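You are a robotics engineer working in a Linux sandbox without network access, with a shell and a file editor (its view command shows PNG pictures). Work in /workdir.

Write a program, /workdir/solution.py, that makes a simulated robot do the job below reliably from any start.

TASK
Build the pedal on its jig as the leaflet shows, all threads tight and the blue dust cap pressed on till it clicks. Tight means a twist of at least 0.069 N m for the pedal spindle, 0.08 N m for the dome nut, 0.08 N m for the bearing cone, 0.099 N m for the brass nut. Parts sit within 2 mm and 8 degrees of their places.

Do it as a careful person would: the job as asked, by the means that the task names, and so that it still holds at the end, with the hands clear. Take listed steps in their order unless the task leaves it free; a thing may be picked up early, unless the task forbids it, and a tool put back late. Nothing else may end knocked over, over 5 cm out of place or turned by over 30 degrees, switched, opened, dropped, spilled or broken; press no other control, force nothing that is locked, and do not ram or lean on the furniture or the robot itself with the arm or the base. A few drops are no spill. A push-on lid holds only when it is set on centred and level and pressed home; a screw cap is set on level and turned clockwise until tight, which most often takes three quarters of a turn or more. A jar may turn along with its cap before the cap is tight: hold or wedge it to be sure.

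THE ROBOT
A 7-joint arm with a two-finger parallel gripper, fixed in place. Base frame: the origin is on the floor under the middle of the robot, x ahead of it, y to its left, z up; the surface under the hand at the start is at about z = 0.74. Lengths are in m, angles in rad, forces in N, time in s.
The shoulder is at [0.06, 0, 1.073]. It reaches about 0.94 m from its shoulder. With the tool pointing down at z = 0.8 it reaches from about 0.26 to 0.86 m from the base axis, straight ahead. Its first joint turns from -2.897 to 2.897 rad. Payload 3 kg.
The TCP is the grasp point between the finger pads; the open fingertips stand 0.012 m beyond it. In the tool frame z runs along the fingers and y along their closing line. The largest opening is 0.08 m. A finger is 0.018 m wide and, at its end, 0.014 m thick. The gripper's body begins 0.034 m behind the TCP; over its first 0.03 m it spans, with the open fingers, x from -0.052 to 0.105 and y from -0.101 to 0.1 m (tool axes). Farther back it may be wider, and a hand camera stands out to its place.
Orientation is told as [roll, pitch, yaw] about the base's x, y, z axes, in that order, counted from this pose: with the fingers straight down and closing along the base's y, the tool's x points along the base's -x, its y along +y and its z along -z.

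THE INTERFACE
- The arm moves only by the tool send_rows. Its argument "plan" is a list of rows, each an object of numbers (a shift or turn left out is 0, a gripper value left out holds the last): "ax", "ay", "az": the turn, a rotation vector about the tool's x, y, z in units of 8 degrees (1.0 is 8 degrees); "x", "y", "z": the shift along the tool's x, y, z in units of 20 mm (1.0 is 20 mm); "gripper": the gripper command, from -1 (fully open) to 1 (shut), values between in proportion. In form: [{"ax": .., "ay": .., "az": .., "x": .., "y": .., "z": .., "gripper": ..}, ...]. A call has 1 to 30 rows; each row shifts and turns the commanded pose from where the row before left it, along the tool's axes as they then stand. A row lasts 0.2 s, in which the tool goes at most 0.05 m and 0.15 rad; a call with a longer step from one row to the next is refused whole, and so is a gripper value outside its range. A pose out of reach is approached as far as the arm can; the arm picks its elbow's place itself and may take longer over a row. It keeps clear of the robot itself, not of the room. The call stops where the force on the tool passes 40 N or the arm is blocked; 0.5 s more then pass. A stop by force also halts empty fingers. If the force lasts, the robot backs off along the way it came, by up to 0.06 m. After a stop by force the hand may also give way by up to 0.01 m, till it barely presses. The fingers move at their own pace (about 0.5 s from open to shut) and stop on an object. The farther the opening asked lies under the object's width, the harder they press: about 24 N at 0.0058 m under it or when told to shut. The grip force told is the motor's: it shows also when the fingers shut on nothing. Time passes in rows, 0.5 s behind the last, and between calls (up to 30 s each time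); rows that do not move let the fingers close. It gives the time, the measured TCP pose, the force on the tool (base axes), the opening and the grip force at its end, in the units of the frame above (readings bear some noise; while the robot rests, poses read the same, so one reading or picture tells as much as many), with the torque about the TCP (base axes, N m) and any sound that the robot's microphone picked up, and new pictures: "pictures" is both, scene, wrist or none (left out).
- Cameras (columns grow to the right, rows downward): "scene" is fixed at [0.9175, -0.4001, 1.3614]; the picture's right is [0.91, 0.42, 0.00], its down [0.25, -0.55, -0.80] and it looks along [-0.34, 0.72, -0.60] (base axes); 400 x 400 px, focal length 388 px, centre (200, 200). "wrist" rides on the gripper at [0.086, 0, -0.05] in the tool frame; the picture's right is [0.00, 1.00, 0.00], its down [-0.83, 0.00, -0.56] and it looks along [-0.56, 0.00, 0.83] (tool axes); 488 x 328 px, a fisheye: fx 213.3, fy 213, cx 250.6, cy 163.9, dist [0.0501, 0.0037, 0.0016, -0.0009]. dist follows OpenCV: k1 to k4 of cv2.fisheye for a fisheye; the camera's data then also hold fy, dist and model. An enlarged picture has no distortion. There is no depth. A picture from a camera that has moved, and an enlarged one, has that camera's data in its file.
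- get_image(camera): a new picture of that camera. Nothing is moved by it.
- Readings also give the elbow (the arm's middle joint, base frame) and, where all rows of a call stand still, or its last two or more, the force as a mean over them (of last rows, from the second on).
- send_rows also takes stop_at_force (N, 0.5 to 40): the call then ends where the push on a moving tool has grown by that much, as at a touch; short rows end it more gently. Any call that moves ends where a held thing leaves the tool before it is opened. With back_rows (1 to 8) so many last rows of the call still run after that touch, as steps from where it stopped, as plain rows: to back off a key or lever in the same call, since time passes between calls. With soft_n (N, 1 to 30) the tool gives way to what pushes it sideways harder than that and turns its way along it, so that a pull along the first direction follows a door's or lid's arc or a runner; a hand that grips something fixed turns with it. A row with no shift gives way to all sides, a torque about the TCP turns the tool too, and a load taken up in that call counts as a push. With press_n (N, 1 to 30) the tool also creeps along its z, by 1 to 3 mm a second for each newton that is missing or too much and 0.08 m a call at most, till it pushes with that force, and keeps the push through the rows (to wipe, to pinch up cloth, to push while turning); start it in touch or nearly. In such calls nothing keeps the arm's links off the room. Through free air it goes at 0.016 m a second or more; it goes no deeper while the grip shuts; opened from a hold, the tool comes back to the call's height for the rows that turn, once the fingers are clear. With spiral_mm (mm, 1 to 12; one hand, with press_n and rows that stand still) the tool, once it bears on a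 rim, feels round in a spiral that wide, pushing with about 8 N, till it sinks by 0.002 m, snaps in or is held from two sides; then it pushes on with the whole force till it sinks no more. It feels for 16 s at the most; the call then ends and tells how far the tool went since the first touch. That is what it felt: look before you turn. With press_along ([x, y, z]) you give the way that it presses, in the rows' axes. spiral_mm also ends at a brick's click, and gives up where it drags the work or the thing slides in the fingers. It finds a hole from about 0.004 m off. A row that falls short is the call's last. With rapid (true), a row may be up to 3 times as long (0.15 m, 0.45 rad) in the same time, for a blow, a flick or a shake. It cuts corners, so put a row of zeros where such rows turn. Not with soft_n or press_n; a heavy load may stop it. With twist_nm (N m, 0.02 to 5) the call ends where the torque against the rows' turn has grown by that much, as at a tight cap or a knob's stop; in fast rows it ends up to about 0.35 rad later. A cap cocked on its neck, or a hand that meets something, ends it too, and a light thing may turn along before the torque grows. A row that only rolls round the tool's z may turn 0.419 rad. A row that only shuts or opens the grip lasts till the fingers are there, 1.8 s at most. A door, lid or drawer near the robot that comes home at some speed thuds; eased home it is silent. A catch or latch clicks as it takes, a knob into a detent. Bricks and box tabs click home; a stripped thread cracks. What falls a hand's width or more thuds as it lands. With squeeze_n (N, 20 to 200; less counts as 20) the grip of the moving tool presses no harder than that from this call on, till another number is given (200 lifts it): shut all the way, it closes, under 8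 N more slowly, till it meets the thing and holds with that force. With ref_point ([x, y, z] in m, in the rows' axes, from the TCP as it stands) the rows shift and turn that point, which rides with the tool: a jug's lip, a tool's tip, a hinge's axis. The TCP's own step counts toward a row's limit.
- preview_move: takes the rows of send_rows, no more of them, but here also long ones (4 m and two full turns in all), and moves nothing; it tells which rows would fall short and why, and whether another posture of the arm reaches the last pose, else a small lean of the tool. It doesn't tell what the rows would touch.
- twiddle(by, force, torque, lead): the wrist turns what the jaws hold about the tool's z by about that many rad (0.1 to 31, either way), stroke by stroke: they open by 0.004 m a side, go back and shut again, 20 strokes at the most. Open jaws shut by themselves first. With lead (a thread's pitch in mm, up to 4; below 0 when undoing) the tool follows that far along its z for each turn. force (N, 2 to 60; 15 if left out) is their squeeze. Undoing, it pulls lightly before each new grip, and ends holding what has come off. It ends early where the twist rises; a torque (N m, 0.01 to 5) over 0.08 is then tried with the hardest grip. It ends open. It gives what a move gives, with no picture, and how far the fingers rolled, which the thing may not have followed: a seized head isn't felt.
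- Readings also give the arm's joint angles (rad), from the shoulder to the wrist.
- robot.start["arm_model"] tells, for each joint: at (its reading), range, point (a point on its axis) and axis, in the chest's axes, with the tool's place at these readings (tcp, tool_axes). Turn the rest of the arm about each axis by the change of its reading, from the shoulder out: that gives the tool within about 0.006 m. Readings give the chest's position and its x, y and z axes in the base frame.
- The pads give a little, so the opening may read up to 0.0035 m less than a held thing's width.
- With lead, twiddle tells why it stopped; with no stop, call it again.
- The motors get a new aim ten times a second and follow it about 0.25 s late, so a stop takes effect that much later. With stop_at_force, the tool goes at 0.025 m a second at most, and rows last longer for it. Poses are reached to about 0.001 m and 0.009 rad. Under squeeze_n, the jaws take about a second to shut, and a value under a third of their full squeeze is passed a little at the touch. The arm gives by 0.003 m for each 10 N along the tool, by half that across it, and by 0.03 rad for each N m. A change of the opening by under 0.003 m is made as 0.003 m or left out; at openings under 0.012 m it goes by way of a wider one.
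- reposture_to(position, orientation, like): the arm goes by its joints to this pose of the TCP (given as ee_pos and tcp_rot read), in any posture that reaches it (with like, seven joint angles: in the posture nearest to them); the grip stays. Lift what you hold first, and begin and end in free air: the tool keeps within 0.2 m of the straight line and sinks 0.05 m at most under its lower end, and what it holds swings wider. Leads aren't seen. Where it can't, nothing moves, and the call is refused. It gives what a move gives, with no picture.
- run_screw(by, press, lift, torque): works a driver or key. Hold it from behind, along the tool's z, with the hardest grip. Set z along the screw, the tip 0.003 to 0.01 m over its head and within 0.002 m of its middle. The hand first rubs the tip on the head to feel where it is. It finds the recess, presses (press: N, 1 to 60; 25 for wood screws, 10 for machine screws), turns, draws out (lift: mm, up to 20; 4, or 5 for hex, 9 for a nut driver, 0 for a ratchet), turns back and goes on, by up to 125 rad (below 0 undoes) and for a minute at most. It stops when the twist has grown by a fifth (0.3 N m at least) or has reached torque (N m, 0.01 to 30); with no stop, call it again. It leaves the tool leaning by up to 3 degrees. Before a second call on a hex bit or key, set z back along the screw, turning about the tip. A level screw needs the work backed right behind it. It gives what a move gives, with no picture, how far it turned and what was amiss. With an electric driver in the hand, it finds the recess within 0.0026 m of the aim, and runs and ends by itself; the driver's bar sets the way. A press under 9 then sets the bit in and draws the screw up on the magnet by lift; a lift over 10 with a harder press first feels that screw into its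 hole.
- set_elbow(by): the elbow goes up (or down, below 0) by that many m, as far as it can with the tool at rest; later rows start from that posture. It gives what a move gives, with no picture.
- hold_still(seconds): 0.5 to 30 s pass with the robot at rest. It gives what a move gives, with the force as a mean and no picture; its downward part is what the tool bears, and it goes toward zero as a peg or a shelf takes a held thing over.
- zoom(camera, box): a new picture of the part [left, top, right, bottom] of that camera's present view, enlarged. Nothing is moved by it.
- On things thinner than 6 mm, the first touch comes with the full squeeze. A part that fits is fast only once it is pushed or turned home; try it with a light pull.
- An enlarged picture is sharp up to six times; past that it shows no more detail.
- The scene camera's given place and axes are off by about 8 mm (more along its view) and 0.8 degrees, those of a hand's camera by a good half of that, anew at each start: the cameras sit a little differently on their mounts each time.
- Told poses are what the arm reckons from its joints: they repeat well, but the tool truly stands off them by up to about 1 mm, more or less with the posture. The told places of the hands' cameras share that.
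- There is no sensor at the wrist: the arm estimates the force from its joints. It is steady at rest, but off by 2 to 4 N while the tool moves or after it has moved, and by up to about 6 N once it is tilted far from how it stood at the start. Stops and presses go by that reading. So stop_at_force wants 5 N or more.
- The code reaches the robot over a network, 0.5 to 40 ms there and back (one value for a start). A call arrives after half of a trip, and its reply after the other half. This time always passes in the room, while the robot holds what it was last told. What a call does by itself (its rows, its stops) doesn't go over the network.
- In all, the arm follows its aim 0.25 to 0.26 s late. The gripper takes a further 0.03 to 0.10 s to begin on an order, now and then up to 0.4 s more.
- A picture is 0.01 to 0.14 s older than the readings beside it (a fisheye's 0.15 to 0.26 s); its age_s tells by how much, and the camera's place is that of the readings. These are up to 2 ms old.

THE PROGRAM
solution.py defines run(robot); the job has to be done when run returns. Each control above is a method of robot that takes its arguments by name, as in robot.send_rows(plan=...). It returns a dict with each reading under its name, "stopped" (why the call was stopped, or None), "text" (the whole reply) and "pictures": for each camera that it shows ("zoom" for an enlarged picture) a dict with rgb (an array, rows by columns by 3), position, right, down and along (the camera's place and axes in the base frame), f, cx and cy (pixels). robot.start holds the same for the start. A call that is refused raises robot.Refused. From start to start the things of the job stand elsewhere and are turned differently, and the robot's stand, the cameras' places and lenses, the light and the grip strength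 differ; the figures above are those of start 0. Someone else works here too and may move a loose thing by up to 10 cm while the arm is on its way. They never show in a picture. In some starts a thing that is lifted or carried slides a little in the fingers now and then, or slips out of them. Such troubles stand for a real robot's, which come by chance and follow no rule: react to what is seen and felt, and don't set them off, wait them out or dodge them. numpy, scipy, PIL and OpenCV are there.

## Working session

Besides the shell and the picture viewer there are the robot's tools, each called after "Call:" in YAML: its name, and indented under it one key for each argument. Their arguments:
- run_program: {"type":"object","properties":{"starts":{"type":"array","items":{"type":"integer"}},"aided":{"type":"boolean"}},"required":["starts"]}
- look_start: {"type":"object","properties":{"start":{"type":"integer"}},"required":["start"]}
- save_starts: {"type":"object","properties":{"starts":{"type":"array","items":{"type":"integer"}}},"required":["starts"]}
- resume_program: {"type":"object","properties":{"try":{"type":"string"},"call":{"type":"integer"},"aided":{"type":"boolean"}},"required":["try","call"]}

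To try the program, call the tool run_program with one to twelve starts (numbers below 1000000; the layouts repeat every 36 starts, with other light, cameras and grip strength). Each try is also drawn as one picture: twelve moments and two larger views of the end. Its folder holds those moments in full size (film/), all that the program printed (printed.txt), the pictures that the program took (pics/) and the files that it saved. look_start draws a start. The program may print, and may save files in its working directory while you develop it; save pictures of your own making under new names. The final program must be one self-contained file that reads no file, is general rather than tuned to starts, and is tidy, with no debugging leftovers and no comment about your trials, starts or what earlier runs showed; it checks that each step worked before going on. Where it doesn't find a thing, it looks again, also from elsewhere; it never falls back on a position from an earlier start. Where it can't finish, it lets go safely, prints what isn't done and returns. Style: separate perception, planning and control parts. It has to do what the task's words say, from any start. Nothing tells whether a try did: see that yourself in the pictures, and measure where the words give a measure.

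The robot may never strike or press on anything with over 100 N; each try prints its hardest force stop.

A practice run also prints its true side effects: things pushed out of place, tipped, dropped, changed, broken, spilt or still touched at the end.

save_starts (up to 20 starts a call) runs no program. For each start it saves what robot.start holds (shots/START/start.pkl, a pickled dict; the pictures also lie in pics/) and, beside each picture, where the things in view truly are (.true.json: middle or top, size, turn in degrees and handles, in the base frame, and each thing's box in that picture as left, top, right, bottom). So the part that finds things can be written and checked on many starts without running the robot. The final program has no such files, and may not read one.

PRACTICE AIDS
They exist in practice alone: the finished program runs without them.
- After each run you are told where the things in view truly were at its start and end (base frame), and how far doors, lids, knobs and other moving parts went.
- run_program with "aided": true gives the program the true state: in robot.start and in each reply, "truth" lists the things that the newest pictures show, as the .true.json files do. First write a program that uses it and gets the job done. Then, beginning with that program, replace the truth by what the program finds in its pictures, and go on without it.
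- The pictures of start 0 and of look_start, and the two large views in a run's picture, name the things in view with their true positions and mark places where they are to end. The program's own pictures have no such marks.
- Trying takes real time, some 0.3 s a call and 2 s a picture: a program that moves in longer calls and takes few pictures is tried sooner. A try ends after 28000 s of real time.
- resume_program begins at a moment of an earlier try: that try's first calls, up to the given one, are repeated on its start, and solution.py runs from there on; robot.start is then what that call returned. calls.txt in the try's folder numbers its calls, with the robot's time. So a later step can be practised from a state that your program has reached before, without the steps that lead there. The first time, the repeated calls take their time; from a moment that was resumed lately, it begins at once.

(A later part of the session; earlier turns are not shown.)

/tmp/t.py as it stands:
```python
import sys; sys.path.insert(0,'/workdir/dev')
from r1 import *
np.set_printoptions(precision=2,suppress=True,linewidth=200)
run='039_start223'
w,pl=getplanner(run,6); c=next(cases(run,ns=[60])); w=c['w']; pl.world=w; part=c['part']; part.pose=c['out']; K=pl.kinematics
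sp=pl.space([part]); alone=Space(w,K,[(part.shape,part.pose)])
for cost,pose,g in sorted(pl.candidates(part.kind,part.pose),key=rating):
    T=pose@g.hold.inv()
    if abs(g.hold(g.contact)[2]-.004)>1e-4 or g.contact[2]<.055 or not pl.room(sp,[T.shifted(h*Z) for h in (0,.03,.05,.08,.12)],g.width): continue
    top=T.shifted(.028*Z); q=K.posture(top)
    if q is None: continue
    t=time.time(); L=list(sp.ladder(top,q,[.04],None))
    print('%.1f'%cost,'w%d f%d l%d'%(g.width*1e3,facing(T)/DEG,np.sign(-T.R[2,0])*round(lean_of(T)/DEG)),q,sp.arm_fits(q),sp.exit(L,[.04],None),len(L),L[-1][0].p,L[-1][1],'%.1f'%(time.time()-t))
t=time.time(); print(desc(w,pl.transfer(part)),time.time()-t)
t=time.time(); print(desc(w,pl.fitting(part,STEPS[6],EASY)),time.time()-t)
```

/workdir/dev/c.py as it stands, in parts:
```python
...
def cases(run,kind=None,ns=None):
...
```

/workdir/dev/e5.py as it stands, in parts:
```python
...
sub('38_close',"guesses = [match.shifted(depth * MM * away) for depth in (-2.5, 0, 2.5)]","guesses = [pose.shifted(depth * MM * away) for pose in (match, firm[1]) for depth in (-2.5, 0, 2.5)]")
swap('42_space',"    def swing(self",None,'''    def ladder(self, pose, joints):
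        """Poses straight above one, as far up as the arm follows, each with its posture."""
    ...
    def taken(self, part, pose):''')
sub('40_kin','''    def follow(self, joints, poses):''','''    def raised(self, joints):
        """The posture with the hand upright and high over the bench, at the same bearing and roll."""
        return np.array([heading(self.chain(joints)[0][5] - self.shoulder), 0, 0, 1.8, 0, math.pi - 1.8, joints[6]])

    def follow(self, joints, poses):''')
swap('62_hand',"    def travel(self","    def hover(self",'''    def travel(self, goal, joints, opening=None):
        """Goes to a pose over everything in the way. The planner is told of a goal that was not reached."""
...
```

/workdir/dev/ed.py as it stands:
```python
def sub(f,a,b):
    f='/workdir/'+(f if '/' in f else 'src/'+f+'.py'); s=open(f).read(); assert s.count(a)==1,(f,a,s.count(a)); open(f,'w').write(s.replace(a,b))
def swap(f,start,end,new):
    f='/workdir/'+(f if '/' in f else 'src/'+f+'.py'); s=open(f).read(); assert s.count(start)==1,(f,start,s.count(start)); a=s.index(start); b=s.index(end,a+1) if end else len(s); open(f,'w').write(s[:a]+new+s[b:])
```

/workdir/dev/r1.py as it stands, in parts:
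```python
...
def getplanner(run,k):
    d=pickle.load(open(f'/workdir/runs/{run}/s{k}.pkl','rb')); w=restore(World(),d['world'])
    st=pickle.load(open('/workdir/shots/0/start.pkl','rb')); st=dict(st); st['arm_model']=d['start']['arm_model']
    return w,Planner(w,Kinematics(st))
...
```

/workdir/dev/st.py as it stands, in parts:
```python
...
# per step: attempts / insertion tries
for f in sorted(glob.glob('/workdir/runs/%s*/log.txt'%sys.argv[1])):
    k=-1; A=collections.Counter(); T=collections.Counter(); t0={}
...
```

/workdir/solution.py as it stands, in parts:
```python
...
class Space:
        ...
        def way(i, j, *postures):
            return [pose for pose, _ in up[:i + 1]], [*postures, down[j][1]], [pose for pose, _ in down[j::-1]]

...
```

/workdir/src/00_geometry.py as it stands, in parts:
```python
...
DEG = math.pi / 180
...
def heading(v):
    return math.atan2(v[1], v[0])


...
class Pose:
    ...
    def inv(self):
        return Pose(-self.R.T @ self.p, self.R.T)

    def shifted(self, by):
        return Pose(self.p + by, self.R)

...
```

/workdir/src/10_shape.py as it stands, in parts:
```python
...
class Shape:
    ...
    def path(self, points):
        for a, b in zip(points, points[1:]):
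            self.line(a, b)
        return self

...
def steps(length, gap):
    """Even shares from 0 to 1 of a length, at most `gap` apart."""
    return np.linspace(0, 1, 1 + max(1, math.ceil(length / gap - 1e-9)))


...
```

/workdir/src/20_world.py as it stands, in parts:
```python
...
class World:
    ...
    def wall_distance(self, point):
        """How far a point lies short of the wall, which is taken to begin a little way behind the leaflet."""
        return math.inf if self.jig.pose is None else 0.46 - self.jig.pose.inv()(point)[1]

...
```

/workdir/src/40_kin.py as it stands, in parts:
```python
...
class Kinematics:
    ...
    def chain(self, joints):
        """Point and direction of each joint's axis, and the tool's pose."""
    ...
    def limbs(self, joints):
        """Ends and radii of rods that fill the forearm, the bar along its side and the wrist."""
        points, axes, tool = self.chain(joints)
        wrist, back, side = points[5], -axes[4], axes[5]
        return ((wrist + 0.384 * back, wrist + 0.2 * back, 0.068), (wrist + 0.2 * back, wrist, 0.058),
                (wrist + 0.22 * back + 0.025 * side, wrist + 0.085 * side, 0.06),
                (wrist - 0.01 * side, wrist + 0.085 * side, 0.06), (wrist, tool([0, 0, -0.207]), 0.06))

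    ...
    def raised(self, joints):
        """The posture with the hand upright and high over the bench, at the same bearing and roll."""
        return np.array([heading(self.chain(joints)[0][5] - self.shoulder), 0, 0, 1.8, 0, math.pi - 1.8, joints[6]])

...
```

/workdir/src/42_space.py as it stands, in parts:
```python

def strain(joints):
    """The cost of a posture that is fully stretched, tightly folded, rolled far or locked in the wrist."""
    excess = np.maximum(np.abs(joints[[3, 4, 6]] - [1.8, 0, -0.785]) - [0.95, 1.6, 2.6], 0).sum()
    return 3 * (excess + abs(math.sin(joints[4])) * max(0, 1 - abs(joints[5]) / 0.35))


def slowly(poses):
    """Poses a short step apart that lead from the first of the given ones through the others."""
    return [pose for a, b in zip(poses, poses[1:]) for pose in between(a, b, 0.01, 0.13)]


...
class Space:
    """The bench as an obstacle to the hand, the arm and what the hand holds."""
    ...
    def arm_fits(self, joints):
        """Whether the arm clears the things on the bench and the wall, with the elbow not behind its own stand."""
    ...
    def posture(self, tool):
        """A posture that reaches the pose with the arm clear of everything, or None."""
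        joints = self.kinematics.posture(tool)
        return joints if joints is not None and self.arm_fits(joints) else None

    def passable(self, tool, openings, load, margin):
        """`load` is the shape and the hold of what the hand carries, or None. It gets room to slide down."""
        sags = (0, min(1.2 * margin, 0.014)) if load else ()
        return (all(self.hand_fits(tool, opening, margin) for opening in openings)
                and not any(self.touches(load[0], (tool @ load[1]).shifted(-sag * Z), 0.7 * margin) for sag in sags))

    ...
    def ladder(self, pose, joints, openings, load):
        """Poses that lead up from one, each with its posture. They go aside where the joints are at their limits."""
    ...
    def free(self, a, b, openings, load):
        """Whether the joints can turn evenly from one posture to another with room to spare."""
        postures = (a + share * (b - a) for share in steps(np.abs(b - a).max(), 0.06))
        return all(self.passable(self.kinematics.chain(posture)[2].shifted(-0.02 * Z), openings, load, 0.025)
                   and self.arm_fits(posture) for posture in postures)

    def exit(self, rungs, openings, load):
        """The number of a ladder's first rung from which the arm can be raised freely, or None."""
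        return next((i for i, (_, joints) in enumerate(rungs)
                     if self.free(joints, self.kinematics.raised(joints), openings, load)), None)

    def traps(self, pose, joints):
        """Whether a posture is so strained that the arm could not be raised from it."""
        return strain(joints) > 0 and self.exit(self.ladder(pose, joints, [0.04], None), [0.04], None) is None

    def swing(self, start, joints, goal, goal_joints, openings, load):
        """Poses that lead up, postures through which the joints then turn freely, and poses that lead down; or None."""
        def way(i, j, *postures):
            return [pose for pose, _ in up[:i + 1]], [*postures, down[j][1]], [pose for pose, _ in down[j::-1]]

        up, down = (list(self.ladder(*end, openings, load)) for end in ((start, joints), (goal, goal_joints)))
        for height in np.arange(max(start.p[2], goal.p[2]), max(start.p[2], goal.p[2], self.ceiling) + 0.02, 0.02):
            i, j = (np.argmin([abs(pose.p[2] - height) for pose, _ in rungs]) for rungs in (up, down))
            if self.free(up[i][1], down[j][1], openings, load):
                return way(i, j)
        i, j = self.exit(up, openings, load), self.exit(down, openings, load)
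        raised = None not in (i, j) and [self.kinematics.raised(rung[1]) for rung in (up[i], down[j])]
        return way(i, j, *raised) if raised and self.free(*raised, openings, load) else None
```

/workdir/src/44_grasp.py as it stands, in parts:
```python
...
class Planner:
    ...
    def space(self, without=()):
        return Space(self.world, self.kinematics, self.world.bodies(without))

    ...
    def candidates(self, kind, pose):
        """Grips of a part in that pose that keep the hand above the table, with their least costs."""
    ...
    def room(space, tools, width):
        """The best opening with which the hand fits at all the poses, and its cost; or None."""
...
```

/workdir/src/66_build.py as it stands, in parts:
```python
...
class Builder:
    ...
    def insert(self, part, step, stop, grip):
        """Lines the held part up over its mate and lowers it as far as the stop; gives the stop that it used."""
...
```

```bash
cd /workdir/dev; OMP_NUM_THREADS=1 timeout 500 python3 /tmp/t.py
```

```text
1.8 w28 f26 l10 [ 0.12 -0.03  0.02  2.96  0.98  0.07 -1.29] True None 7 [ 0.38 -0.03  0.91] [-0.68 -0.5   0.69  2.98  0.92  0.61 -1.27] 0.1
2.0 w28 f26 l15 [ 0.18  0.   -0.    2.89  1.56  0.07 -1.83] True None 19 [ 0.4  -0.05  0.99] [-0.93 -0.52  0.55  2.73  0.83  1.19 -1.31] 0.3
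2.3 w28 f26 l20 [ 0.16  0.   -0.02  2.84  1.91  0.12 -2.23] True None 19 [ 0.42 -0.06  1.01] [-0.76 -0.54  0.43  2.73  0.76  1.04 -1.21] 0.3
2.6 w28 f26 l25 [ 0.12 -0.01 -0.04  2.84  2.12  0.19 -2.48] True None 23 [ 0.46 -0.04  1.05] [-0.56 -0.52  0.21  2.71  0.99  1.   -1.34] 0.4
3.0 w28 f26 l30 [ 0.1  -0.02 -0.08  2.86  2.24  0.28 -2.65] True None 22 [ 0.44 -0.08  1.05] [-0.4  -0.55  0.04  2.72  0.64  0.89 -1.15] 0.3
3.4 w28 f26 l35 [ 0.02 -0.04 -0.06  2.89  2.3   0.38 -2.76] True None 20 [ 0.43 -0.06  1.01] [-0.75 -0.54  0.47  2.73  0.67  0.95 -1.15] 0.3
3.9 w28 f26 l40 [-0.05 -0.05 -0.05  2.92  2.33  0.49 -2.84] True 23 24 [ 0.47 -0.05  1.07] [-0.37 -0.54  0.11  2.69  0.73  0.81 -1.12] 0.3
4.5 w28 f-153 l-45 [-0.16 -0.05  0.01  2.96  2.34  0.61  0.24] True None 13 [ 0.43 -0.07  0.91] [ 0.61 -0.4  -0.97  2.88  1.7   0.39  0.59] 0.2
4.5 w28 f26 l45 [-0.14 -0.05 -0.02  2.96  2.34  0.61 -2.91] True None 12 [ 0.43 -0.05  0.91] [ 0.68 -0.44 -1.01  2.89  1.56  0.35 -2.32] 0.2
5.8 w28 f-153 l-55 [-1.87  0.2   1.5   2.98  2.31  0.71 -0.03] True None 10 [ 0.38 -0.02  0.85] [-2.21  0.17  1.82  2.9   1.4   0.72  0.56] 0.3
6.5 w28 f-153 l-60 [-1.83  0.33  1.33  2.98  2.25  0.74 -0.16] False None 21 [ 0.39 -0.03  1.19] [-2.46  1.14  2.52  2.56  2.75 -0.52 -0.22] 0.1
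7.3 w28 f-153 l-65 [-1.81  0.42  1.2   2.98  2.17  0.8  -0.23] False None 22 [ 0.39 -0.03  1.21] [-2.47  1.19  2.53  2.56  2.77 -0.48 -0.25] 0.1
c9.4 (g1.5 p5.6 s2.3) w29 pad[0. 4.] pick f-153 l40 o39 > f-70 l40 z0.3 t0 o39 30.277059316635132
NONE 4.5652244091033936
```

```bash
cd /workdir/dev; python3 - <<'E'
from ed import *
swap('42_space','def strain(joints):','def slowly(','''def strain(joints):
    """The cost of a posture that leans back, is fully stretched, tightly folded, rolled far or locked in the wrist."""
    excess = np.maximum(np.abs(joints[[1, 3, 4, 6]] - [1.0, 1.8, 0, -0.785]) - [1.3, 0.95, 1.6, 2.6], 0).sum()
    return 3 * (excess + abs(math.sin(joints[4])) * max(0, 1 - abs(joints[5]) / 0.35))


''')
E
OMP_NUM_THREADS=1 timeout 500 python3 /tmp/t.py
```

```text
1.8 w28 f26 l10 [ 0.12 -0.03  0.02  2.96  0.98  0.07 -1.29] True None 7 [ 0.38 -0.03  0.91] [-0.68 -0.5   0.69  2.98  0.92  0.61 -1.27] 0.1
2.0 w28 f26 l15 [ 0.18  0.   -0.    2.89  1.56  0.07 -1.83] True None 32 [ 0.47 -0.07  1.19] [-0.98 -0.54  0.48  2.25  0.69  1.51 -1.07] 0.4
2.3 w28 f26 l20 [ 0.16  0.   -0.02  2.84  1.91  0.12 -2.23] True None 32 [ 0.49 -0.08  1.19] [-0.81 -0.51  0.36  2.28  0.64  1.35 -1.04] 0.3
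2.6 w28 f26 l25 [ 0.12 -0.01 -0.04  2.84  2.12  0.19 -2.48] True None 33 [ 0.5  -0.04  1.19] [-0.59 -0.52  0.2   2.38  0.85  1.23 -1.07] 0.4
3.0 w28 f26 l30 [ 0.1  -0.02 -0.08  2.86  2.24  0.28 -2.65] True None 32 [ 0.48 -0.08  1.19] [-0.42 -0.53  0.05  2.37  0.53  1.18 -0.94] 0.4
3.4 w28 f26 l35 [ 0.02 -0.04 -0.06  2.89  2.3   0.38 -2.76] True None 36 [ 0.51 -0.09  1.19] [-0.47 -0.52  0.11  2.39  0.61  1.03 -1.15] 0.4
3.9 w28 f26 l40 [-0.05 -0.05 -0.05  2.92  2.33  0.49 -2.84] True None 10 [ 0.41 -0.01  0.95] [ 0.51 -0.53 -0.48  2.93  2.02  0.06 -2.48] 0.1
4.5 w28 f-153 l-45 [-0.16 -0.05  0.01  2.96  2.34  0.61  0.24] True None 18 [ 0.43 -0.06  0.95] [ 0.46 -0.53 -0.8   2.92  1.57  0.35  0.66] 0.2
4.5 w28 f26 l45 [-0.14 -0.05 -0.02  2.96  2.34  0.61 -2.91] True None 18 [ 0.43 -0.06  0.95] [ 0.46 -0.53 -0.8   2.92  1.57  0.35 -2.49] 0.2
5.8 w28 f-153 l-55 [-1.87  0.2   1.5   2.98  2.31  0.71 -0.03] True None 10 [ 0.38 -0.02  0.85] [-2.21  0.17  1.82  2.9   1.4   0.72  0.56] 0.2
6.5 w28 f-153 l-60 [-1.83  0.33  1.33  2.98  2.25  0.74 -0.16] False None 21 [ 0.39 -0.03  1.19] [-2.46  1.14  2.52  2.56  2.75 -0.52 -0.22] 0.1
7.3 w28 f-153 l-65 [-1.81  0.42  1.2   2.98  2.17  0.8  -0.23] False None 22 [ 0.39 -0.03  1.21] [-2.47  1.19  2.53  2.56  2.77 -0.48 -0.25] 0.1
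c7.2 (g1.8 p3.8 s1.6) w29 pad[0. 8.] pick f-153 l15 o39 > f74 l15 z0.3 t0 o39 31.544123888015747
NONE 8.27709698677063
```

```bash
cd /workdir/dev; cat > /tmp/t2.py <<'E'
import sys; sys.path.insert(0,'/workdir/dev')
from r1 import *
np.set_printoptions(precision=2,suppress=True,linewidth=200)
run='039_start223'
w,pl=getplanner(run,6); c=next(cases(run,ns=[60])); w=c['w']; pl.world=w; part=c['part']; part.pose=c['out']; K=pl.kinematics
sp=pl.space([part]); alone=Space(w,K,[(part.shape,part.pose)])
print('jig',w.jig.pose.p,w.jig.pose.yaw/DEG,'leaf',w.leaflet.pose.p,'part',part.pose.p)
for cost,pose,g in sorted(pl.candidates(part.kind,part.pose),key=rating):
    T=pose@g.hold.inv()
    if abs(g.hold(g.contact)[2]-.004)>1e-4 or g.contact[2]<.055 or not pl.room(sp,[T.shifted(h*Z) for h in (0,.03,.05,.08,.12)],g.width): continue
    top=T.shifted(.028*Z); q=K.posture(top)
    if q is None or cost<2.2: continue
    L=list(sp.ladder(top,q,[.04],None))
    for P,j in L[::4]+L[-1:]:
        r=K.raised(j); out=''
        for s in steps(np.abs(r-j).max(),.06):
            p=j+s*(r-j); out+='.' if sp.passable(K.chain(p)[2].shifted(-.02*Z),[.04],None,.025) and sp.arm_fits(p) else 'A' if not sp.arm_fits(p) else 'H'
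        print(P.p,j,out,K.chain(r)[2].p,[round(min(w.wall_distance(a),w.wall_distance(b))-rr,3) for a,b,rr in K.limbs(r)])
    break
E
OMP_NUM_THREADS=1 python3 /tmp/t2.py; cat ../src/20_world.py
```

```text
jig [0.54 0.24 0.74] -179.89847393165388 leaf [0.64 0.1  0.74] part [ 0.38 -0.01  0.74]
[ 0.38 -0.02  0.83] [ 0.16  0.   -0.02  2.84  1.91  0.12 -2.23] HHHHHAAHHHHHHHHHHH............... [0.62 0.08 1.17] [np.float64(0.161), np.float64(0.195), np.float64(0.216), np.float64(0.209), np.float64(0.219)]
[ 0.38 -0.02  0.85] [ 0.08 -0.14 -0.13  2.94  1.5   0.38 -1.91] HHHHHHHHHHHHHHHH.......... [ 0.62 -0.03  1.17] [np.float64(0.134), np.float64(0.135), np.float64(0.168), np.float64(0.123), np.float64(0.128)]
[ 0.39 -0.03  0.91] [-0.47 -0.41  0.35  2.98  1.18  0.61 -1.58] HHHHHHHHHHH.......... [ 0.62 -0.07  1.17] [np.float64(0.111), np.float64(0.096), np.float64(0.147), np.float64(0.084), np.float64(0.082)]
[ 0.41 -0.05  0.95] [-0.66 -0.49  0.43  2.9   1.05  0.77 -1.5 ] HHHHHHHHH........... [ 0.61 -0.12  1.17] [np.float64(0.088), np.float64(0.056), np.float64(0.124), np.float64(0.044), np.float64(0.035)]
[ 0.43 -0.07  0.99] [-0.72 -0.5   0.4   2.8   0.93  0.87 -1.42] HHHHHH.......AAAAA [ 0.6  -0.16  1.17] [np.float64(0.068), np.float64(0.022), np.float64(0.102), np.float64(0.01), np.float64(-0.005)]
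[ 0.44 -0.08  1.03] [-0.77 -0.51  0.4   2.68  0.78  1.02 -1.27] HHAAAAAAAAAAAAAA [ 0.6  -0.18  1.17] [np.float64(0.06), np.float64(0.009), np.float64(0.088), np.float64(-0.002), np.float64(-0.021)]
[ 0.46 -0.08  1.09] [-0.79 -0.54  0.38  2.55  0.72  1.16 -1.18] .AAAAAAAAAAAAA [ 0.59 -0.18  1.17] [np.float64(0.059), np.float64(0.007), np.float64(0.085), np.float64(-0.005), np.float64(-0.023)]
[ 0.47 -0.08  1.15] [-0.8  -0.54  0.36  2.4   0.67  1.28 -1.1 ] .AAAAAAAAAAAA [ 0.59 -0.18  1.17] [np.float64(0.058), np.float64(0.005), np.float64(0.084), np.float64(-0.006), np.float64(-0.025)]
[ 0.49 -0.08  1.19] [-0.81 -0.51  0.36  2.28  0.64  1.35 -1.04] .AAAAAAAAAAA [ 0.59 -0.18  1.17] [np.float64(0.058), np.float64(0.006), np.float64(0.085), np.float64(-0.005), np.float64(-0.024)]

class Thing:
    """Something on the bench. It has no pose while its place is unknown."""

    def __init__(self, name, kind, pose=None, deck=None, home=None):
        self.name, self.kind, self.shape, self.pose = name, kind, kind.shape, pose
        self.deck = deck    # half length, half width and height of a flat top that things can stand on
        self.home = home    # the board that has a peg for it, and its place there

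    @property
    def centre(self):
        return self.pose(self.shape.centre)

    def uprightness(self, pose):
        """1 if it is the right way up in that pose, 0 if it lies and -1 if it is upside down."""
        return abs(pose.R[2, 2]) if self.kind.reversible else pose.R[2, 2]


class World:
    """What the robot knows of the bench."""

    def __init__(self):
        self.level = 0.74
        self.jig = Thing('jig', JIG, deck=(0.056, 0.037, 0.01))
        self.leaflet = Thing('leaflet', LEAFLET)
        self.boards = [Thing('board', kind, deck=(0.087, 0.117, 0.01)) for kind in BOARDS]
        self.clutter = []
        self.built = []         # the parts of the steps that are done
        self.mirages = []       # kinds and places of parts that a near look did not bear out
        self.table = None       # the corners of the table's top
        self.parts = [Thing(name, KINDS[name], home=(board, np.array(place) * MM))
                      for board, stock in zip(self.boards, STOCK) for name, *place in stock]

    def known(self, without=()):
        things = [self.jig, self.leaflet] + self.boards + self.clutter + self.parts
        return [thing for thing in things if thing.pose is not None and thing not in without]

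    def bodies(self, without=()):
        return [(thing.shape, thing.pose) for thing in self.known(without)]

    def floor(self, points):
        """Height of the table, board or jig base under each point."""
        heights = np.full(np.shape(points)[:-1], self.level)
        for thing in [self.jig] + self.boards:
            if thing.pose is not None:
                local = (points - thing.pose.p) @ thing.pose.R
                heights[(np.abs(local[..., :2]) < thing.deck[:2]).all(-1)] = self.level + thing.deck[2]
        return heights

    def wall_distance(self, point):
        """How far a point lies short of the wall, which is taken to begin a little way behind the leaflet."""
        return math.inf if self.jig.pose is None else 0.46 - self.jig.pose.inv()(point)[1]

    def taken(self, part, pose):
        """Whether another part fills the room that this one would take in that pose."""
        core = pose(part.shape.core)
        return any(np.mean(other.shape.distance(other.pose.inv()(core)) < 0) > 0.6
                   for other in self.parts if other is not part and other.pose is not None)

    def letdowns(self, part, pose):
        """How often such a part was looked for in vain near that pose."""
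        centre = pose(part.shape.centre)
        return sum(kind is part.kind and np.linalg.norm(place - centre) < 0.012 for kind, place in self.mirages)

    def bears(self, part, pose):
        """Whether the part could lie there, on the table or on something that stands on it."""
        corners = pose(part.shape.hull)
        on_table = cv2.pointPolygonTest(np.float32(self.table[:, :2]), pose(part.shape.centre)[:2], True) > -6 * MM
        return on_table and -6 * MM < (corners[:, 2] - self.floor(corners)).min() < 6 * MM

    def loose(self):
        return [part for part in self.parts if part not in self.built]

    def strays(self):
        return [part for part in self.loose() if part.pose is not None and not self.on_peg(part)]

    def fixed(self):
        return [self.jig, self.leaflet] + self.boards + self.built

    def part_for(self, step):
        return next(part for part in self.loose() if part.name == step.part)

    def peg(self, part):
        board, place = part.home
        return board.pose @ Pose(place)

    def on_peg(self, part, within=8 * MM):
        return part.pose is not None and np.linalg.norm(self.peg(part)(part.shape.centre) - part.centre) < within

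    def mate(self, step):
        return self.jig if step.mate is None else self.built[step.mate]

    def seat(self, step, height=None):
        """The pose of a step's part in line with its mate's mouth, at its seat or another height (mm)."""
        mate = self.mate(step).pose
        mouth = mate([step.x * MM, 0, self.level + step.entry * MM - mate.p[2]])
        height = step.seat if height is None else height
        yaw = mate.yaw if self.mate(step).kind.period else self.jig.pose.yaw
        return upright([*mouth[:2], self.level + height * MM], yaw + step.turn * DEG)

    def move_mate(self, step, entry):
        """Notes that the step's entry has been seen at that pose, if its mate is one that can move."""
        if step.rocks:
            mate = self.mate(step)
            mate.pose = entry @ self.seat(step, step.entry).inv() @ mate.pose

    def nominal(self, step):
        """The seat of a step's part if nothing had any play."""
        mate = self.jig.pose if step.mate is None else self.nominal(STEPS[step.mate])
        return upright([*mate(step.x * MM * X)[:2], self.level + step.seat * MM], mate.yaw + step.turn * DEG)

    def height(self, pose):
        """Of a pose above the bench, in mm."""
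        return (pose.p[2] - self.level) / MM

    def in_line(self, part, step, below):
        """Whether the part stands in line with its seat, with its foot under that height."""
        if part.pose is None:
            return False
        off = np.linalg.norm((part.centre - self.nominal(step)(part.shape.centre))[:2])
        return (off < (4.5 if step.x or step.thread else 2.5) * MM and part.pose.tilt < (15 if step.thread else 8) * DEG
                and step.seat - 2 < self.height(part.pose) < below)

    def support(self, part, point):
        """The height of what a part would rest on at that point: a peg of its kind, or the floor."""
        pegs = [self.peg(other).p for other in self.parts if other.kind is part.kind]
        return next((peg[2] for peg in pegs if np.linalg.norm((peg - point)[:2]) < 6 * MM), self.floor(point))

    def settled(self, part, pose, sight=Z):
        """The nearest pose along a line of sight in which the part rests flat on something, or None."""
        centre = pose(part.shape.centre)
        R = turn_onto(pose.R @ part.kind.nearest_rest(pose.R[2]), Z) @ pose.R
        if part.kind.keyed and self.on_peg(part):
            R = self.peg(part).R
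        pose = Pose(centre - R @ part.shape.centre, R)
        lowest = pose(part.shape.hull)[:, 2].min()
        for reach in sorted(np.arange(-24, 25, 2) * MM, key=abs):
            height = self.support(part, centre + reach * sight / sight[2])
            if abs(lowest + reach - height) < 1.1 * MM:
                return pose.shifted((height - lowest) * sight / sight[2])
        return None
```

```bash
cd /workdir/dev; python3 - <<'E'
from ed import *
swap('40_kin','    def raised(self, joints):','    def follow(','''    def raised(self, joints):
        """Postures with the hand upright, high over the bench and rolled alike: at the same bearing and at the first."""
        places = self.chain(joints)[0][5], self.tool.p
        return [np.array([heading(place - self.shoulder), 0, 0, 1.8, 0, math.pi - 1.8, joints[6]]) for place in places]

''')
swap('42_space','    def exit(self','    def traps(','''    def exit(self, rungs, openings, load):
        """The number of a ladder's first rung from which the arm can be raised freely, and to what posture; or None."""
        return next(((i, raised) for i, (_, joints) in enumerate(rungs) for raised in self.kinematics.raised(joints)
                     if self.free(joints, raised, openings, load)), None)

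''')
swap('42_space','        i, j = self.exit(up, openings, load)',None,'''        exits = [self.exit(rungs, openings, load) for rungs in (up, down)]
        if None in exits:
            return None
        (i, first), (j, second) = exits
        return way(i, j, first, second) if self.free(first, second, openings, load) else None
''')
sub('/dev/v1.py'[1:],"n=[0]*4","n=[0]*4")
E
sed -i 's/sp.exit(L,\[.04\],None)/(sp.exit(L,[.04],None) or [None])[0]/' /tmp/t.py
OMP_NUM_THREADS=1 timeout 500 python3 /tmp/t.py;  OMP_NUM_THREADS=1 timeout 500 python3 v1.py 039_start223 039_start234
```

```text
1.8 w28 f26 l10 [ 0.12 -0.03  0.02  2.96  0.98  0.07 -1.29] True None 7 [ 0.38 -0.03  0.91] [-0.68 -0.5   0.69  2.98  0.92  0.61 -1.27] 0.1
2.0 w28 f26 l15 [ 0.18  0.   -0.    2.89  1.56  0.07 -1.83] True 24 32 [ 0.47 -0.07  1.19] [-0.98 -0.54  0.48  2.25  0.69  1.51 -1.07] 0.4
2.3 w28 f26 l20 [ 0.16  0.   -0.02  2.84  1.91  0.12 -2.23] True 23 32 [ 0.49 -0.08  1.19] [-0.81 -0.51  0.36  2.28  0.64  1.35 -1.04] 0.4
2.6 w28 f26 l25 [ 0.12 -0.01 -0.04  2.84  2.12  0.19 -2.48] True 25 33 [ 0.5  -0.04  1.19] [-0.59 -0.52  0.2   2.38  0.85  1.23 -1.07] 0.5
3.0 w28 f26 l30 [ 0.1  -0.02 -0.08  2.86  2.24  0.28 -2.65] True 23 32 [ 0.48 -0.08  1.19] [-0.42 -0.53  0.05  2.37  0.53  1.18 -0.94] 0.4
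3.4 w28 f26 l35 [ 0.02 -0.04 -0.06  2.89  2.3   0.38 -2.76] True 27 36 [ 0.51 -0.09  1.19] [-0.47 -0.52  0.11  2.39  0.61  1.03 -1.15] 0.5
3.9 w28 f26 l40 [-0.05 -0.05 -0.05  2.92  2.33  0.49 -2.84] True None 10 [ 0.41 -0.01  0.95] [ 0.51 -0.53 -0.48  2.93  2.02  0.06 -2.48] 0.1
4.5 w28 f-153 l-45 [-0.16 -0.05  0.01  2.96  2.34  0.61  0.24] True None 18 [ 0.43 -0.06  0.95] [ 0.46 -0.53 -0.8   2.92  1.57  0.35  0.66] 0.3
4.5 w28 f26 l45 [-0.14 -0.05 -0.02  2.96  2.34  0.61 -2.91] True None 18 [ 0.43 -0.06  0.95] [ 0.46 -0.53 -0.8   2.92  1.57  0.35 -2.49] 0.3
5.8 w28 f-153 l-55 [-1.87  0.2   1.5   2.98  2.31  0.71 -0.03] True None 10 [ 0.38 -0.02  0.85] [-2.21  0.17  1.82  2.9   1.4   0.72  0.56] 0.3
6.5 w28 f-153 l-60 [-1.83  0.33  1.33  2.98  2.25  0.74 -0.16] False None 21 [ 0.39 -0.03  1.19] [-2.46  1.14  2.52  2.56  2.75 -0.52 -0.22] 0.1
7.3 w28 f-153 l-65 [-1.81  0.42  1.2   2.98  2.17  0.8  -0.23] False None 22 [ 0.39 -0.03  1.21] [-2.47  1.19  2.53  2.56  2.77 -0.48 -0.25] 0.1
c6.9 (g1.5 p3.9 s1.6) w29 pad[0. 4.] pick f-153 l15 o39 > f74 l15 z0.3 t0 o39 17.170680046081543
NONE 5.7053070068359375
039_start223 48 rows/direct/via/none [50, 20, 0, 0] 6s
039_start234 63 rows/direct/via/none [58, 12, 0, 0] 5s
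```

```bash
cd /workdir/dev
cat ../src/14_kinds.py; (OMP_NUM_THREADS=1 timeout 560 python3 d1.py 039_start234 spindle seal cage rod_plate barrel cup_plate > /tmp/d1a.txt &) ; OMP_NUM_THREADS=1 timeout 560 python3 d1.py 039_start234 block reflector dome_nut cone washer brass_nut cap > /tmp/d1b.txt; sleep 15; cat /tmp/d1a.txt /tmp/d1b.txt | cut -c1-190
```

```text
UNSEEN, WOOD, BOARD, METAL, BLACK, TEAL, BLUE, RED, AMBER, BRASS = range(10)


@dataclass(eq=False)
class Kind:
    """What there is to know about a sort of thing in order to find it and to take it."""

    shape: Shape
    colour: int
    period: int = 0         # degrees about its axis after which it looks the same; 0 if it is round
    rests: tuple = ()       # directions, other than its axis, that point up when it lies still
    pinches: tuple = ()     # closing line, width and contact points (mm) of each way to grip it; best first
    reversible: bool = False    # whether it works either way up
    squeeze: float = 200    # the hardest grip that it may get (N)
    soft: bool = False      # whether shut jaws would squash it
    give: float = 0         # the share of its width that it loses in a grip
    keyed: bool = False     # whether its holder sets its heading
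    marks: Shape = None     # of a part whose outline stays the same when it is turned over: what does change

    def orientations(self, step, ups=None):
        """Its attitudes on a level surface, about `step` apart."""
        for up in ups or (Z, *self.rests):
            on_end = abs(up[2]) == 1
            period = self.period * DEG if on_end else 2 * math.pi
            for share in steps(period, step)[1:]:
                yield rot(share * period * Z) @ turn_onto(up, Z)

    @property
    def slender(self):
        """Whether it is too thin to be stood on its end."""
        size = self.shape.high - self.shape.low
        return size.min() < 0.22 * size[2]

    def turns(self):
        """The turns about its axis that leave it looking the same."""
        return [Pose(R=rot(angle * DEG * Z)) for angle in range(0, 360, self.period or 15)]

    def twins(self):
        """The same with its reversals."""
        return self.turns + [pose.turned(math.pi * X, self.shape.centre) for pose in self.turns if self.reversible]

    def nearest_twin(self, pose, like):
        """Of the poses that look the same as `pose`, the one nearest to `like`."""
        pose = min((pose @ twin for twin in self.twins), key=lambda twin: twin.gap(like)[1])
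        return pose if self.period else Pose(pose.p, turn_onto(like.R[:, 2], pose.R[:, 2]) @ like.R)

    def nearest_rest(self, up):
        """The direction nearest to `up` (its own axes) that points up in one of its rests."""
        turns = [twin.R for twin in self.twins] + [rot(heading(up) * Z)] * (not self.period)
        return max((R @ unit(rest) for rest in (Z, *self.rests) for R in turns), key=lambda rest: rest @ up)


KINDS = {
    'spindle': Kind(spindle_shape(), BLACK, 0, [(1, 0, -0.09)], [(X, 10.8, [(0, 0, 96), (0, 0, 70)])]),
    'seal': Kind(ring_shape(14.1, 10.1, 0, 4.5).done(), RED, 0, [], [(X, 28.2, [(0, 0, 2.6)])], True, 20, True),
    'cage': Kind(cage_shape(), BOARD, 0, [], [(X, 21.6, [(0, 0, 2.5)])], True, 20),
    'rod plate': Kind(rod_plate_shape(), METAL, 180, [(0, 0.98, -0.18), (0.98, 0, -0.19)],
                      [(X, 65.8, [(0, 0, 68), (0, 0, 50), (0, 0, 30)]), (Y, 5.8, [(30, 0, 66), (30, 0, 40)])]),
    'barrel': Kind(barrel_shape(), METAL, 0, [X], [(X, 17, [(0, 0, 61), (0, 0, 45)])], True),
    'block': Kind(block_shape(), BLACK, 360, [-Z, X, -X, Y, -Y],
                  [(Y, 25.4, [(3, 0, 60), (3, 0, 48), (3, 0, 35), (3, 0, 12)]),
                   (X, 28.7, [(3.35, 0, 60), (3.35, 0, 45), (3.35, 0, 15)]), (Z, 69.8, [(3, 0, 34.9)])],
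                  give=0.028, marks=block_shape(marks_only=True)),
    'reflector': Kind(Shape().prism(box(3.8, 15.9), 0, 57.9).done(), AMBER, 180, [X],
                      [(X, 3.7, [(0, 0, 53.5)]), (Y, 15.6, [(0, 0, 55), (0, 0, 42), (1.9, 0, 46)]),
                       (X, 3.7, [(0, 5, 54.5)])], True, 20, keyed=True),
    'cup plate': Kind(cup_plate_shape(), METAL, 180, [-Z], [(Y, 34, [(0, 0, 2)]), (Y, 28.2, [(32, 0, 2)])]),
    'dome nut': Kind(dome_nut_shape(), METAL, 60, [-Z, X], [(X, 11, [(0, 0, 5.5)]), (Y, 12.7, [(0, 0, 5)])]),
    'cone': Kind(cone_shape(), BLACK, 60, [-Z, (0.96, 0, -0.29)], [(X, 15, [(0, 0, 9.5)]), (Y, 19.5, [(0, 0, 4)])]),
    'washer': Kind(ring_shape(9, 4.8, 0, 2).done(), METAL, 0, [], [(X, 18, [(0, 0, 2)])], True, 20),
    'brass nut': Kind(Shape(1.0).prism(hexagon(13), 0, 7).circle(4.1, 7).circle(4.1, 0).done(), BRASS, 60,
                      [X], [(X, 13, [(0, 0, 5)]), (Y, 15, [(0, 0, 3.5)])], True),
    'cap': Kind(Shape().lathe([(15.5, 0), (15.5, 24.1), (12, 28.1)]).circle(14.05, 0).done(), BLUE, 0,
                [-Z, X], [(X, 31, [(0, 0, 19), (0, 0, 13), (0, 0, 7)])], squeeze=20, soft=True),
}
JIG = Kind(jig_shape(), TEAL, 360)
LEAFLET = Kind(leaflet_shape(), METAL, 360)

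# What each board carries when it is stocked: the part and the place of its foot (mm).
STOCK = ([('seal', -61, -94, 24), ('cage', -1, -94, 22), ('cage', 59, -94, 22), ('cup plate', -1, -42, 24),
          ('barrel', 39, 82, 10), ('spindle', -46, 82, 12), ('rod plate', -1, 17, 17.5)],
         [('washer', 0, -40, 22), ('cone', -58, -40, 20), ('brass nut', 58, -40, 20), ('cap', 58, 20, 10),
          ('reflector', -57.5, 20.5, 10), ('reflector', 0.5, 20.5, 10), ('block', -48, 84, 10), ('block', 38, 83, 10),
          ('dome nut', -30, -93, 18), ('dome nut', 30, -93, 18)])
BOARDS = (Kind(board_shape([((-61, -94), (12, 24), (9, 28)), ((-1, -94), (9, 22), (5.2, 25)),
                            ((59, -94), (9, 22), (5.2, 25)), ((-1, -42), (9, 24), (4.5, 28)),
                            ((-1, 17), (10, 22), (4.8, 28)), ((39, 82), (5, 30)), ((-46, 82), (12, 31))]), BOARD),
          Kind(board_shape([((0, -40), (7.5, 22), (3.4, 24)), ((-58, -40), (5.3, 20), (3.3, 30)),
                            ((58, -40), (5.3, 20), (3.3, 26)), ((58, 20), (12, 17)),
                            ((-30, -93), (4.5, 18), (2.2, 23)), ((30, -93), (4.5, 18), (2.2, 23)),
                            ((-48, 84), (2.8, 25)), ((38, 83), (2.8, 25))], holders=[(-57.5, 20.5), (0.5, 20.5)]), BOARD))
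BLANK = board_shape([])

TIPS = 12 * MM      # how far the fingers reach beyond the TCP
FINGERS = {side: finger_shape(side) for side in (1, -1)}
PALM = Shape().solid(box(56, 202), -100, box(50, 202), -34).done(halo=0)
HAND = hand_shape()
CAMERA_MOUNT = Pose(np.array([87.55, 0.61, -51.0]) * MM, rot([-0.46816, -0.46731, 1.51953]))

spindle [0. 0. 1.] fit c0.3 (g0.0 p0.0 s0.3) w11 pad[0. 4.] pick f149 l0 o21 > f-124 l0 z41.2 t0 o21 0s
spindle [ 1.   0.  -0.1] T c19 t95 ; utmost NONE 22s
spindle [ 1.   0.  -0.1] T c19 t95 ; utmost NONE 19s
seal [0. 0. 1.] fit c4.9 (g3.0 p0.0 s1.9) w28 pad[ 0.  10.5] pick f149 l0 o38 > f-180 l0 z122.6 t0 o38 1s
cage [0. 0. 1.] fit c4.7 (g3.0 p0.0 s1.7) w22 pad[ 0.  10.5] pick f149 l0 o32 > f-180 l0 z122.7 t0 o32 1s
rod plate [0. 0. 1.] fit c0.6 (g0.3 p0.0 s0.3) w66 pad[0. 8.] pick f152 l0 o76 > f90 l0 z60.3 t0 o76 0s
rod plate [ 0.   1.  -0.2] T c20 t100 ; T c10 t5 ; fit c0.7 (g0.3 p0.1 s0.3) w66 pad[0. 8.] pick f-134 l0 o76 > f90 l0 z60.3 t0 o76 3s
rod plate [ 0.   1.  -0.2] T c20 t100 ; T c8 t5 ; fit c0.7 (g0.3 p0.1 s0.3) w66 pad[0. 8.] pick f-134 l0 o76 > f90 l0 z60.3 t0 o76 2s
rod plate [ 1.   0.  -0.2] T c9 t5 ; fit c0.6 (g0.3 p0.0 s0.3) w66 pad[0. 8.] pick f105 l0 o76 > f90 l0 z60.3 t0 o76 3s
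rod plate [ 1.   0.  -0.2] T c8 t5 ; fit c0.6 (g0.3 p0.0 s0.3) w66 pad[0. 8.] pick f105 l0 o76 > f90 l0 z60.3 t0 o76 1s
barrel [0. 0. 1.] fit c0.8 (g0.0 p0.0 s0.8) w17 pad[0. 4.] pick f149 l0 o27 > f-180 l0 z69.8 t0 o27 1s
barrel [1. 0. 0.] T c7 t5 ; fit c0.8 (g0.0 p0.0 s0.8) w17 pad[0. 4.] pick f149 l0 o27 > f-180 l0 z69.8 t0 o27 7s
barrel [1. 0. 0.] T c6 t0 ; fit c0.8 (g0.0 p0.0 s0.8) w17 pad[0. 4.] pick f149 l0 o27 > f-180 l0 z69.8 t0 o27 2s
cup plate [0. 0. 1.] fit c5.6 (g3.0 p2.2 s0.4) w34 pad[ 0.  10.5] pick f-165 l0 o42 > f-180 l0 z137.0 t0 o44 0s
cup plate [-0. -0. -1.] T c36 t180 ; utmost NONE 3s
cup plate [-0. -0. -1.] T c36 t180 ; utmost NONE 3s
block [0. 0. 1.] fit c0.4 (g0.0 p0.1 s0.3) w25 pad[0. 4.] pick f94 l0 o35 > f179 l0 z72.0 t0 o35 0s
block [-0. -0. -1.] T c24 t90 ; T c6 t5 ; fit c0.5 (g0.0 p0.1 s0.3) w25 pad[0. 4.] pick f74 l0 o35 > f179 l0 z72.0 t0 o35 9s
block [-0. -0. -1.] T c24 t95 ; T c6 t0 ; fit c1.2 (g0.0 p0.0 s1.2) w25 pad[0. 4.] pick f164 l0 o35 > f0 l0 z72.0 t0 o35 7s
block [1. 0. 0.] T c6 t0 ; fit c0.3 (g0.0 p0.0 s0.3) w25 pad[0. 4.] pick f164 l0 o35 > f179 l0 z72.0 t0 o35 4s
block [1. 0. 0.] T c6 t0 ; fit c0.6 (g0.0 p0.3 s0.3) w25 pad[0. 4.] pick f-105 l0 o35 > f179 l0 z72.0 t0 o35 1s
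block [-1. -0. -0.] T c7 t0 ; fit c1.2 (g0.0 p0.0 s1.2) w25 pad[0. 4.] pick f164 l0 o35 > f0 l0 z72.0 t0 o35 5s
block [-1. -0. -0.] T c6 t5 ; fit c0.5 (g0.0 p0.1 s0.3) w25 pad[0. 4.] pick f74 l0 o35 > f179 l0 z72.0 t0 o35 2s
block [0. 1. 0.] T c7 t0 ; fit c0.5 (g0.0 p0.1 s0.3) w25 pad[0. 4.] pick f74 l0 o35 > f179 l0 z72.0 t0 o35 2s
block [0. 1. 0.] T c7 t0 ; fit c0.5 (g0.0 p0.1 s0.3) w25 pad[0. 4.] pick f74 l0 o35 > f179 l0 z72.0 t0 o35 1s
block [-0. -1. -0.] T c7 t0 ; fit c0.6 (g0.0 p0.3 s0.3) w25 pad[0. 4.] pick f-105 l0 o35 > f179 l0 z72.0 t0 o35 2s
block [-0. -1. -0.] T c7 t0 ; fit c0.6 (g0.0 p0.3 s0.3) w25 pad[0. 4.] pick f-105 l0 o35 > f179 l0 z72.0 t0 o35 1s
reflector [0. 0. 1.] fit c0.4 (g0.0 p0.1 s0.3) w4 pad[0. 4.] pick f-165 l0 o14 > f88 l0 z128.0 t0 o14 0s
reflector [1. 0. 0.] T c22 t95 ; utmost c17.3 (g6.5 p1.2 s9.5) w16 pad[ 5.5 10.3] pick f101 l25 o26 > f-1 l-65 z128.0 t0 o26 6s
reflector [1. 0. 0.] T c22 t95 ; utmost c17.3 (g6.5 p1.2 s9.5) w16 pad[ 5.5 10.3] pick f101 l25 o26 > f-1 l-65 z128.0 t0 o26 4s
dome nut [0. 0. 1.] fit c0.7 (g0.3 p0.0 s0.4) w11 pad[0. 8.] pick f109 l0 o21 > f-124 l0 z145.5 t0 o21 0s
dome nut [-0. -0. -1.] T c28 t115 ; T c11 t25 ; fit c0.7 (g0.3 p0.0 s0.4) w11 pad[0. 8.] pick f95 l0 o21 > f-124 l0 z145.5 t0 o21 3s
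dome nut [-0. -0. -1.] T c28 t115 ; T c11 t25 ; fit c0.7 (g0.3 p0.0 s0.4) w11 pad[0. 8.] pick f95 l0 o21 > f-124 l0 z145.5 t0 o21 2s
dome nut [1. 0. 0.] T c13 t25 ; fit c0.7 (g0.3 p0.0 s0.4) w11 pad[0. 8.] pick f95 l0 o21 > f-124 l0 z145.5 t0 o21 1s
dome nut [1. 0. 0.] T c11 t25 ; fit c0.7 (g0.3 p0.0 s0.4) w11 pad[0. 8.] pick f95 l0 o21 > f-124 l0 z145.5 t0 o21 1s
cone [0. 0. 1.] fit c0.7 (g0.3 p0.0 s0.3) w15 pad[0. 8.] pick f94 l0 o25 > f-124 l0 z149.5 t0 o25 0s
cone [-0. -0. -1.] T c29 t110 ; T c15 t25 ; fit c0.7 (g0.3 p0.0 s0.3) w15 pad[0. 8.] pick f125 l0 o25 > f-124 l0 z149.5 t0 o25 4s
cone [-0. -0. -1.] T c29 t110 ; T c15 t25 ; fit c0.7 (g0.3 p0.0 s0.3) w15 pad[0. 8.] pick f125 l0 o25 > f-124 l0 z149.5 t0 o25 3s
cone [ 1.   0.  -0.3] T c24 t105 ; T c18 t25 ; fit c0.7 (g0.3 p0.0 s0.3) w15 pad[0. 8.] pick f125 l0 o25 > f-124 l0 z149.5 t0 o25 3s
cone [ 1.   0.  -0.3] T c15 t25 ; fit c0.7 (g0.3 p0.0 s0.3) w15 pad[0. 8.] pick f125 l0 o25 > f-124 l0 z149.5 t0 o25 1s
washer [0. 0. 1.] fit c5.8 (g3.0 p2.0 s0.8) w18 pad[ 0.  10.5] pick f120 l0 o26 > f-180 l0 z154.5 t0 o28 1s
brass nut [0. 0. 1.] fit c0.7 (g0.3 p0.0 s0.3) w13 pad[0. 8.] pick f81 l0 o23 > f-124 l0 z162.4 t0 o23 0s
brass nut [1. 0. 0.] T c13 t25 ; fit c0.7 (g0.3 p0.0 s0.3) w13 pad[0. 8.] pick f95 l0 o23 > f-124 l0 z162.4 t0 o23 6s
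brass nut [1. 0. 0.] T c11 t25 ; fit c0.7 (g0.3 p0.0 s0.3) w13 pad[0. 8.] pick f95 l0 o23 > f-124 l0 z162.4 t0 o23 2s
cap [0. 0. 1.] fit c0.9 (g0.0 p0.0 s0.9) w31 pad[0. 4.] pick f120 l0 o41 > f-180 l0 z139.5 t0 o41 1s
cap [-0. -0. -1.] T c23 t100 ; T c6 t10 ; fit c0.9 (g0.0 p0.0 s0.9) w31 pad[0. 4.] pick f120 l0 o41 > f-180 l0 z139.5 t0 o41 16s
cap [-0. -0. -1.] T c23 t100 ; T c6 t10 ; fit c0.9 (g0.0 p0.0 s0.9) w31 pad[0. 4.] pick f120 l0 o41 > f-180 l0 z139.5 t0 o41 3s
cap [1. 0. 0.] T c6 t5 ; fit c0.9 (g0.0 p0.0 s0.9) w31 pad[0. 4.] pick f120 l0 o41 > f-180 l0 z139.5 t0 o41 2s
cap [1. 0. 0.] T c8 t15 ; fit c0.9 (g0.0 p0.0 s0.9) w31 pad[0. 4.] pick f120 l0 o41 > f-180 l0 z139.5 t0 o41 6s
```

```bash
cd /workdir; grep -H "slipped out" runs/*/log.txt | sed 's/runs\///; s/\/log.txt//' | cut -c1-120; ls runs | wc -l; grep -c "took o" runs/03[3-9]*/log.txt | awk -F: '{s+=$2} END {print s, NR}'
```

```text
025_start2: 374 235 TROUBLE the cage slipped out of the jaws
025_start2: 423 268 TROUBLE the cage slipped out of the jaws
025_start2: 745 498 TROUBLE the reflector slipped out of the jaws
028_start37: 923 579 TROUBLE the dome nut slipped out of the jaws o0.0 F21.4
028_start37: 966 609 TROUBLE the dome nut slipped out of the jaws o0.0 F21.3
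028_start39: 356 194 TROUBLE the seal slipped out of the jaws o23.3 F0.8
028_start39: 407 244 TROUBLE the seal slipped out of the jaws o24.1 F0.5
028_start39: 460 295 TROUBLE the seal slipped out of the jaws o23.8 F0.0
028_start39: 510 343 TROUBLE the seal slipped out of the jaws o23.9 F0.0
028_start50: 187 139 TROUBLE the dome nut slipped out of the jaws o0.0 F33.1
028_start89:1286 779 TROUBLE the brass nut slipped out of the jaws o0.0 F24.4
028_start89:1315 804 TROUBLE the brass nut slipped out of the jaws o0.0 F22.3
028_start89:1344 829 TROUBLE the brass nut slipped out of the jaws o0.0 F24.5
028_start89:1373 854 TROUBLE the brass nut slipped out of the jaws o0.0 F23.1
028_start89:1404 881 TROUBLE the brass nut slipped out of the jaws o0.0 F22.2
028_start89:1436 909 TROUBLE the brass nut slipped out of the jaws o0.0 F24.3
028_start89:1465 934 TROUBLE the brass nut slipped out of the jaws o0.0 F24.3
032_start86: 137 100 TROUBLE the dome nut slipped out of the jaws o0.0 F18.8
032_start91: 576 353 TROUBLE the reflector slipped out of the jaws o3.5 F17.2
033_start115: 695 413 TROUBLE the rod plate slipped out of the jaws o0.0 F22.7
038_start190: 596 366 TROUBLE the block slipped out of the jaws o0.0 F30.8
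038_start194:1667 1058 TROUBLE the block slipped out of the jaws o0.0 F19.2
039_start216:1147 627 TROUBLE the dome nut slipped out of the jaws o0.0 F18.3
039_start220:1462 825 TROUBLE the cage slipped out of the jaws o0.0 F3.6
039_start224: 156 106 TROUBLE the block slipped out of the jaws o0.0 F16.9
039_start224:2111 1166 TROUBLE the cap slipped out of the jaws o26.3 F0.0
039_start229: 673 391 TROUBLE the block slipped out of the jaws o0.0 F16.2
118
761 41
```

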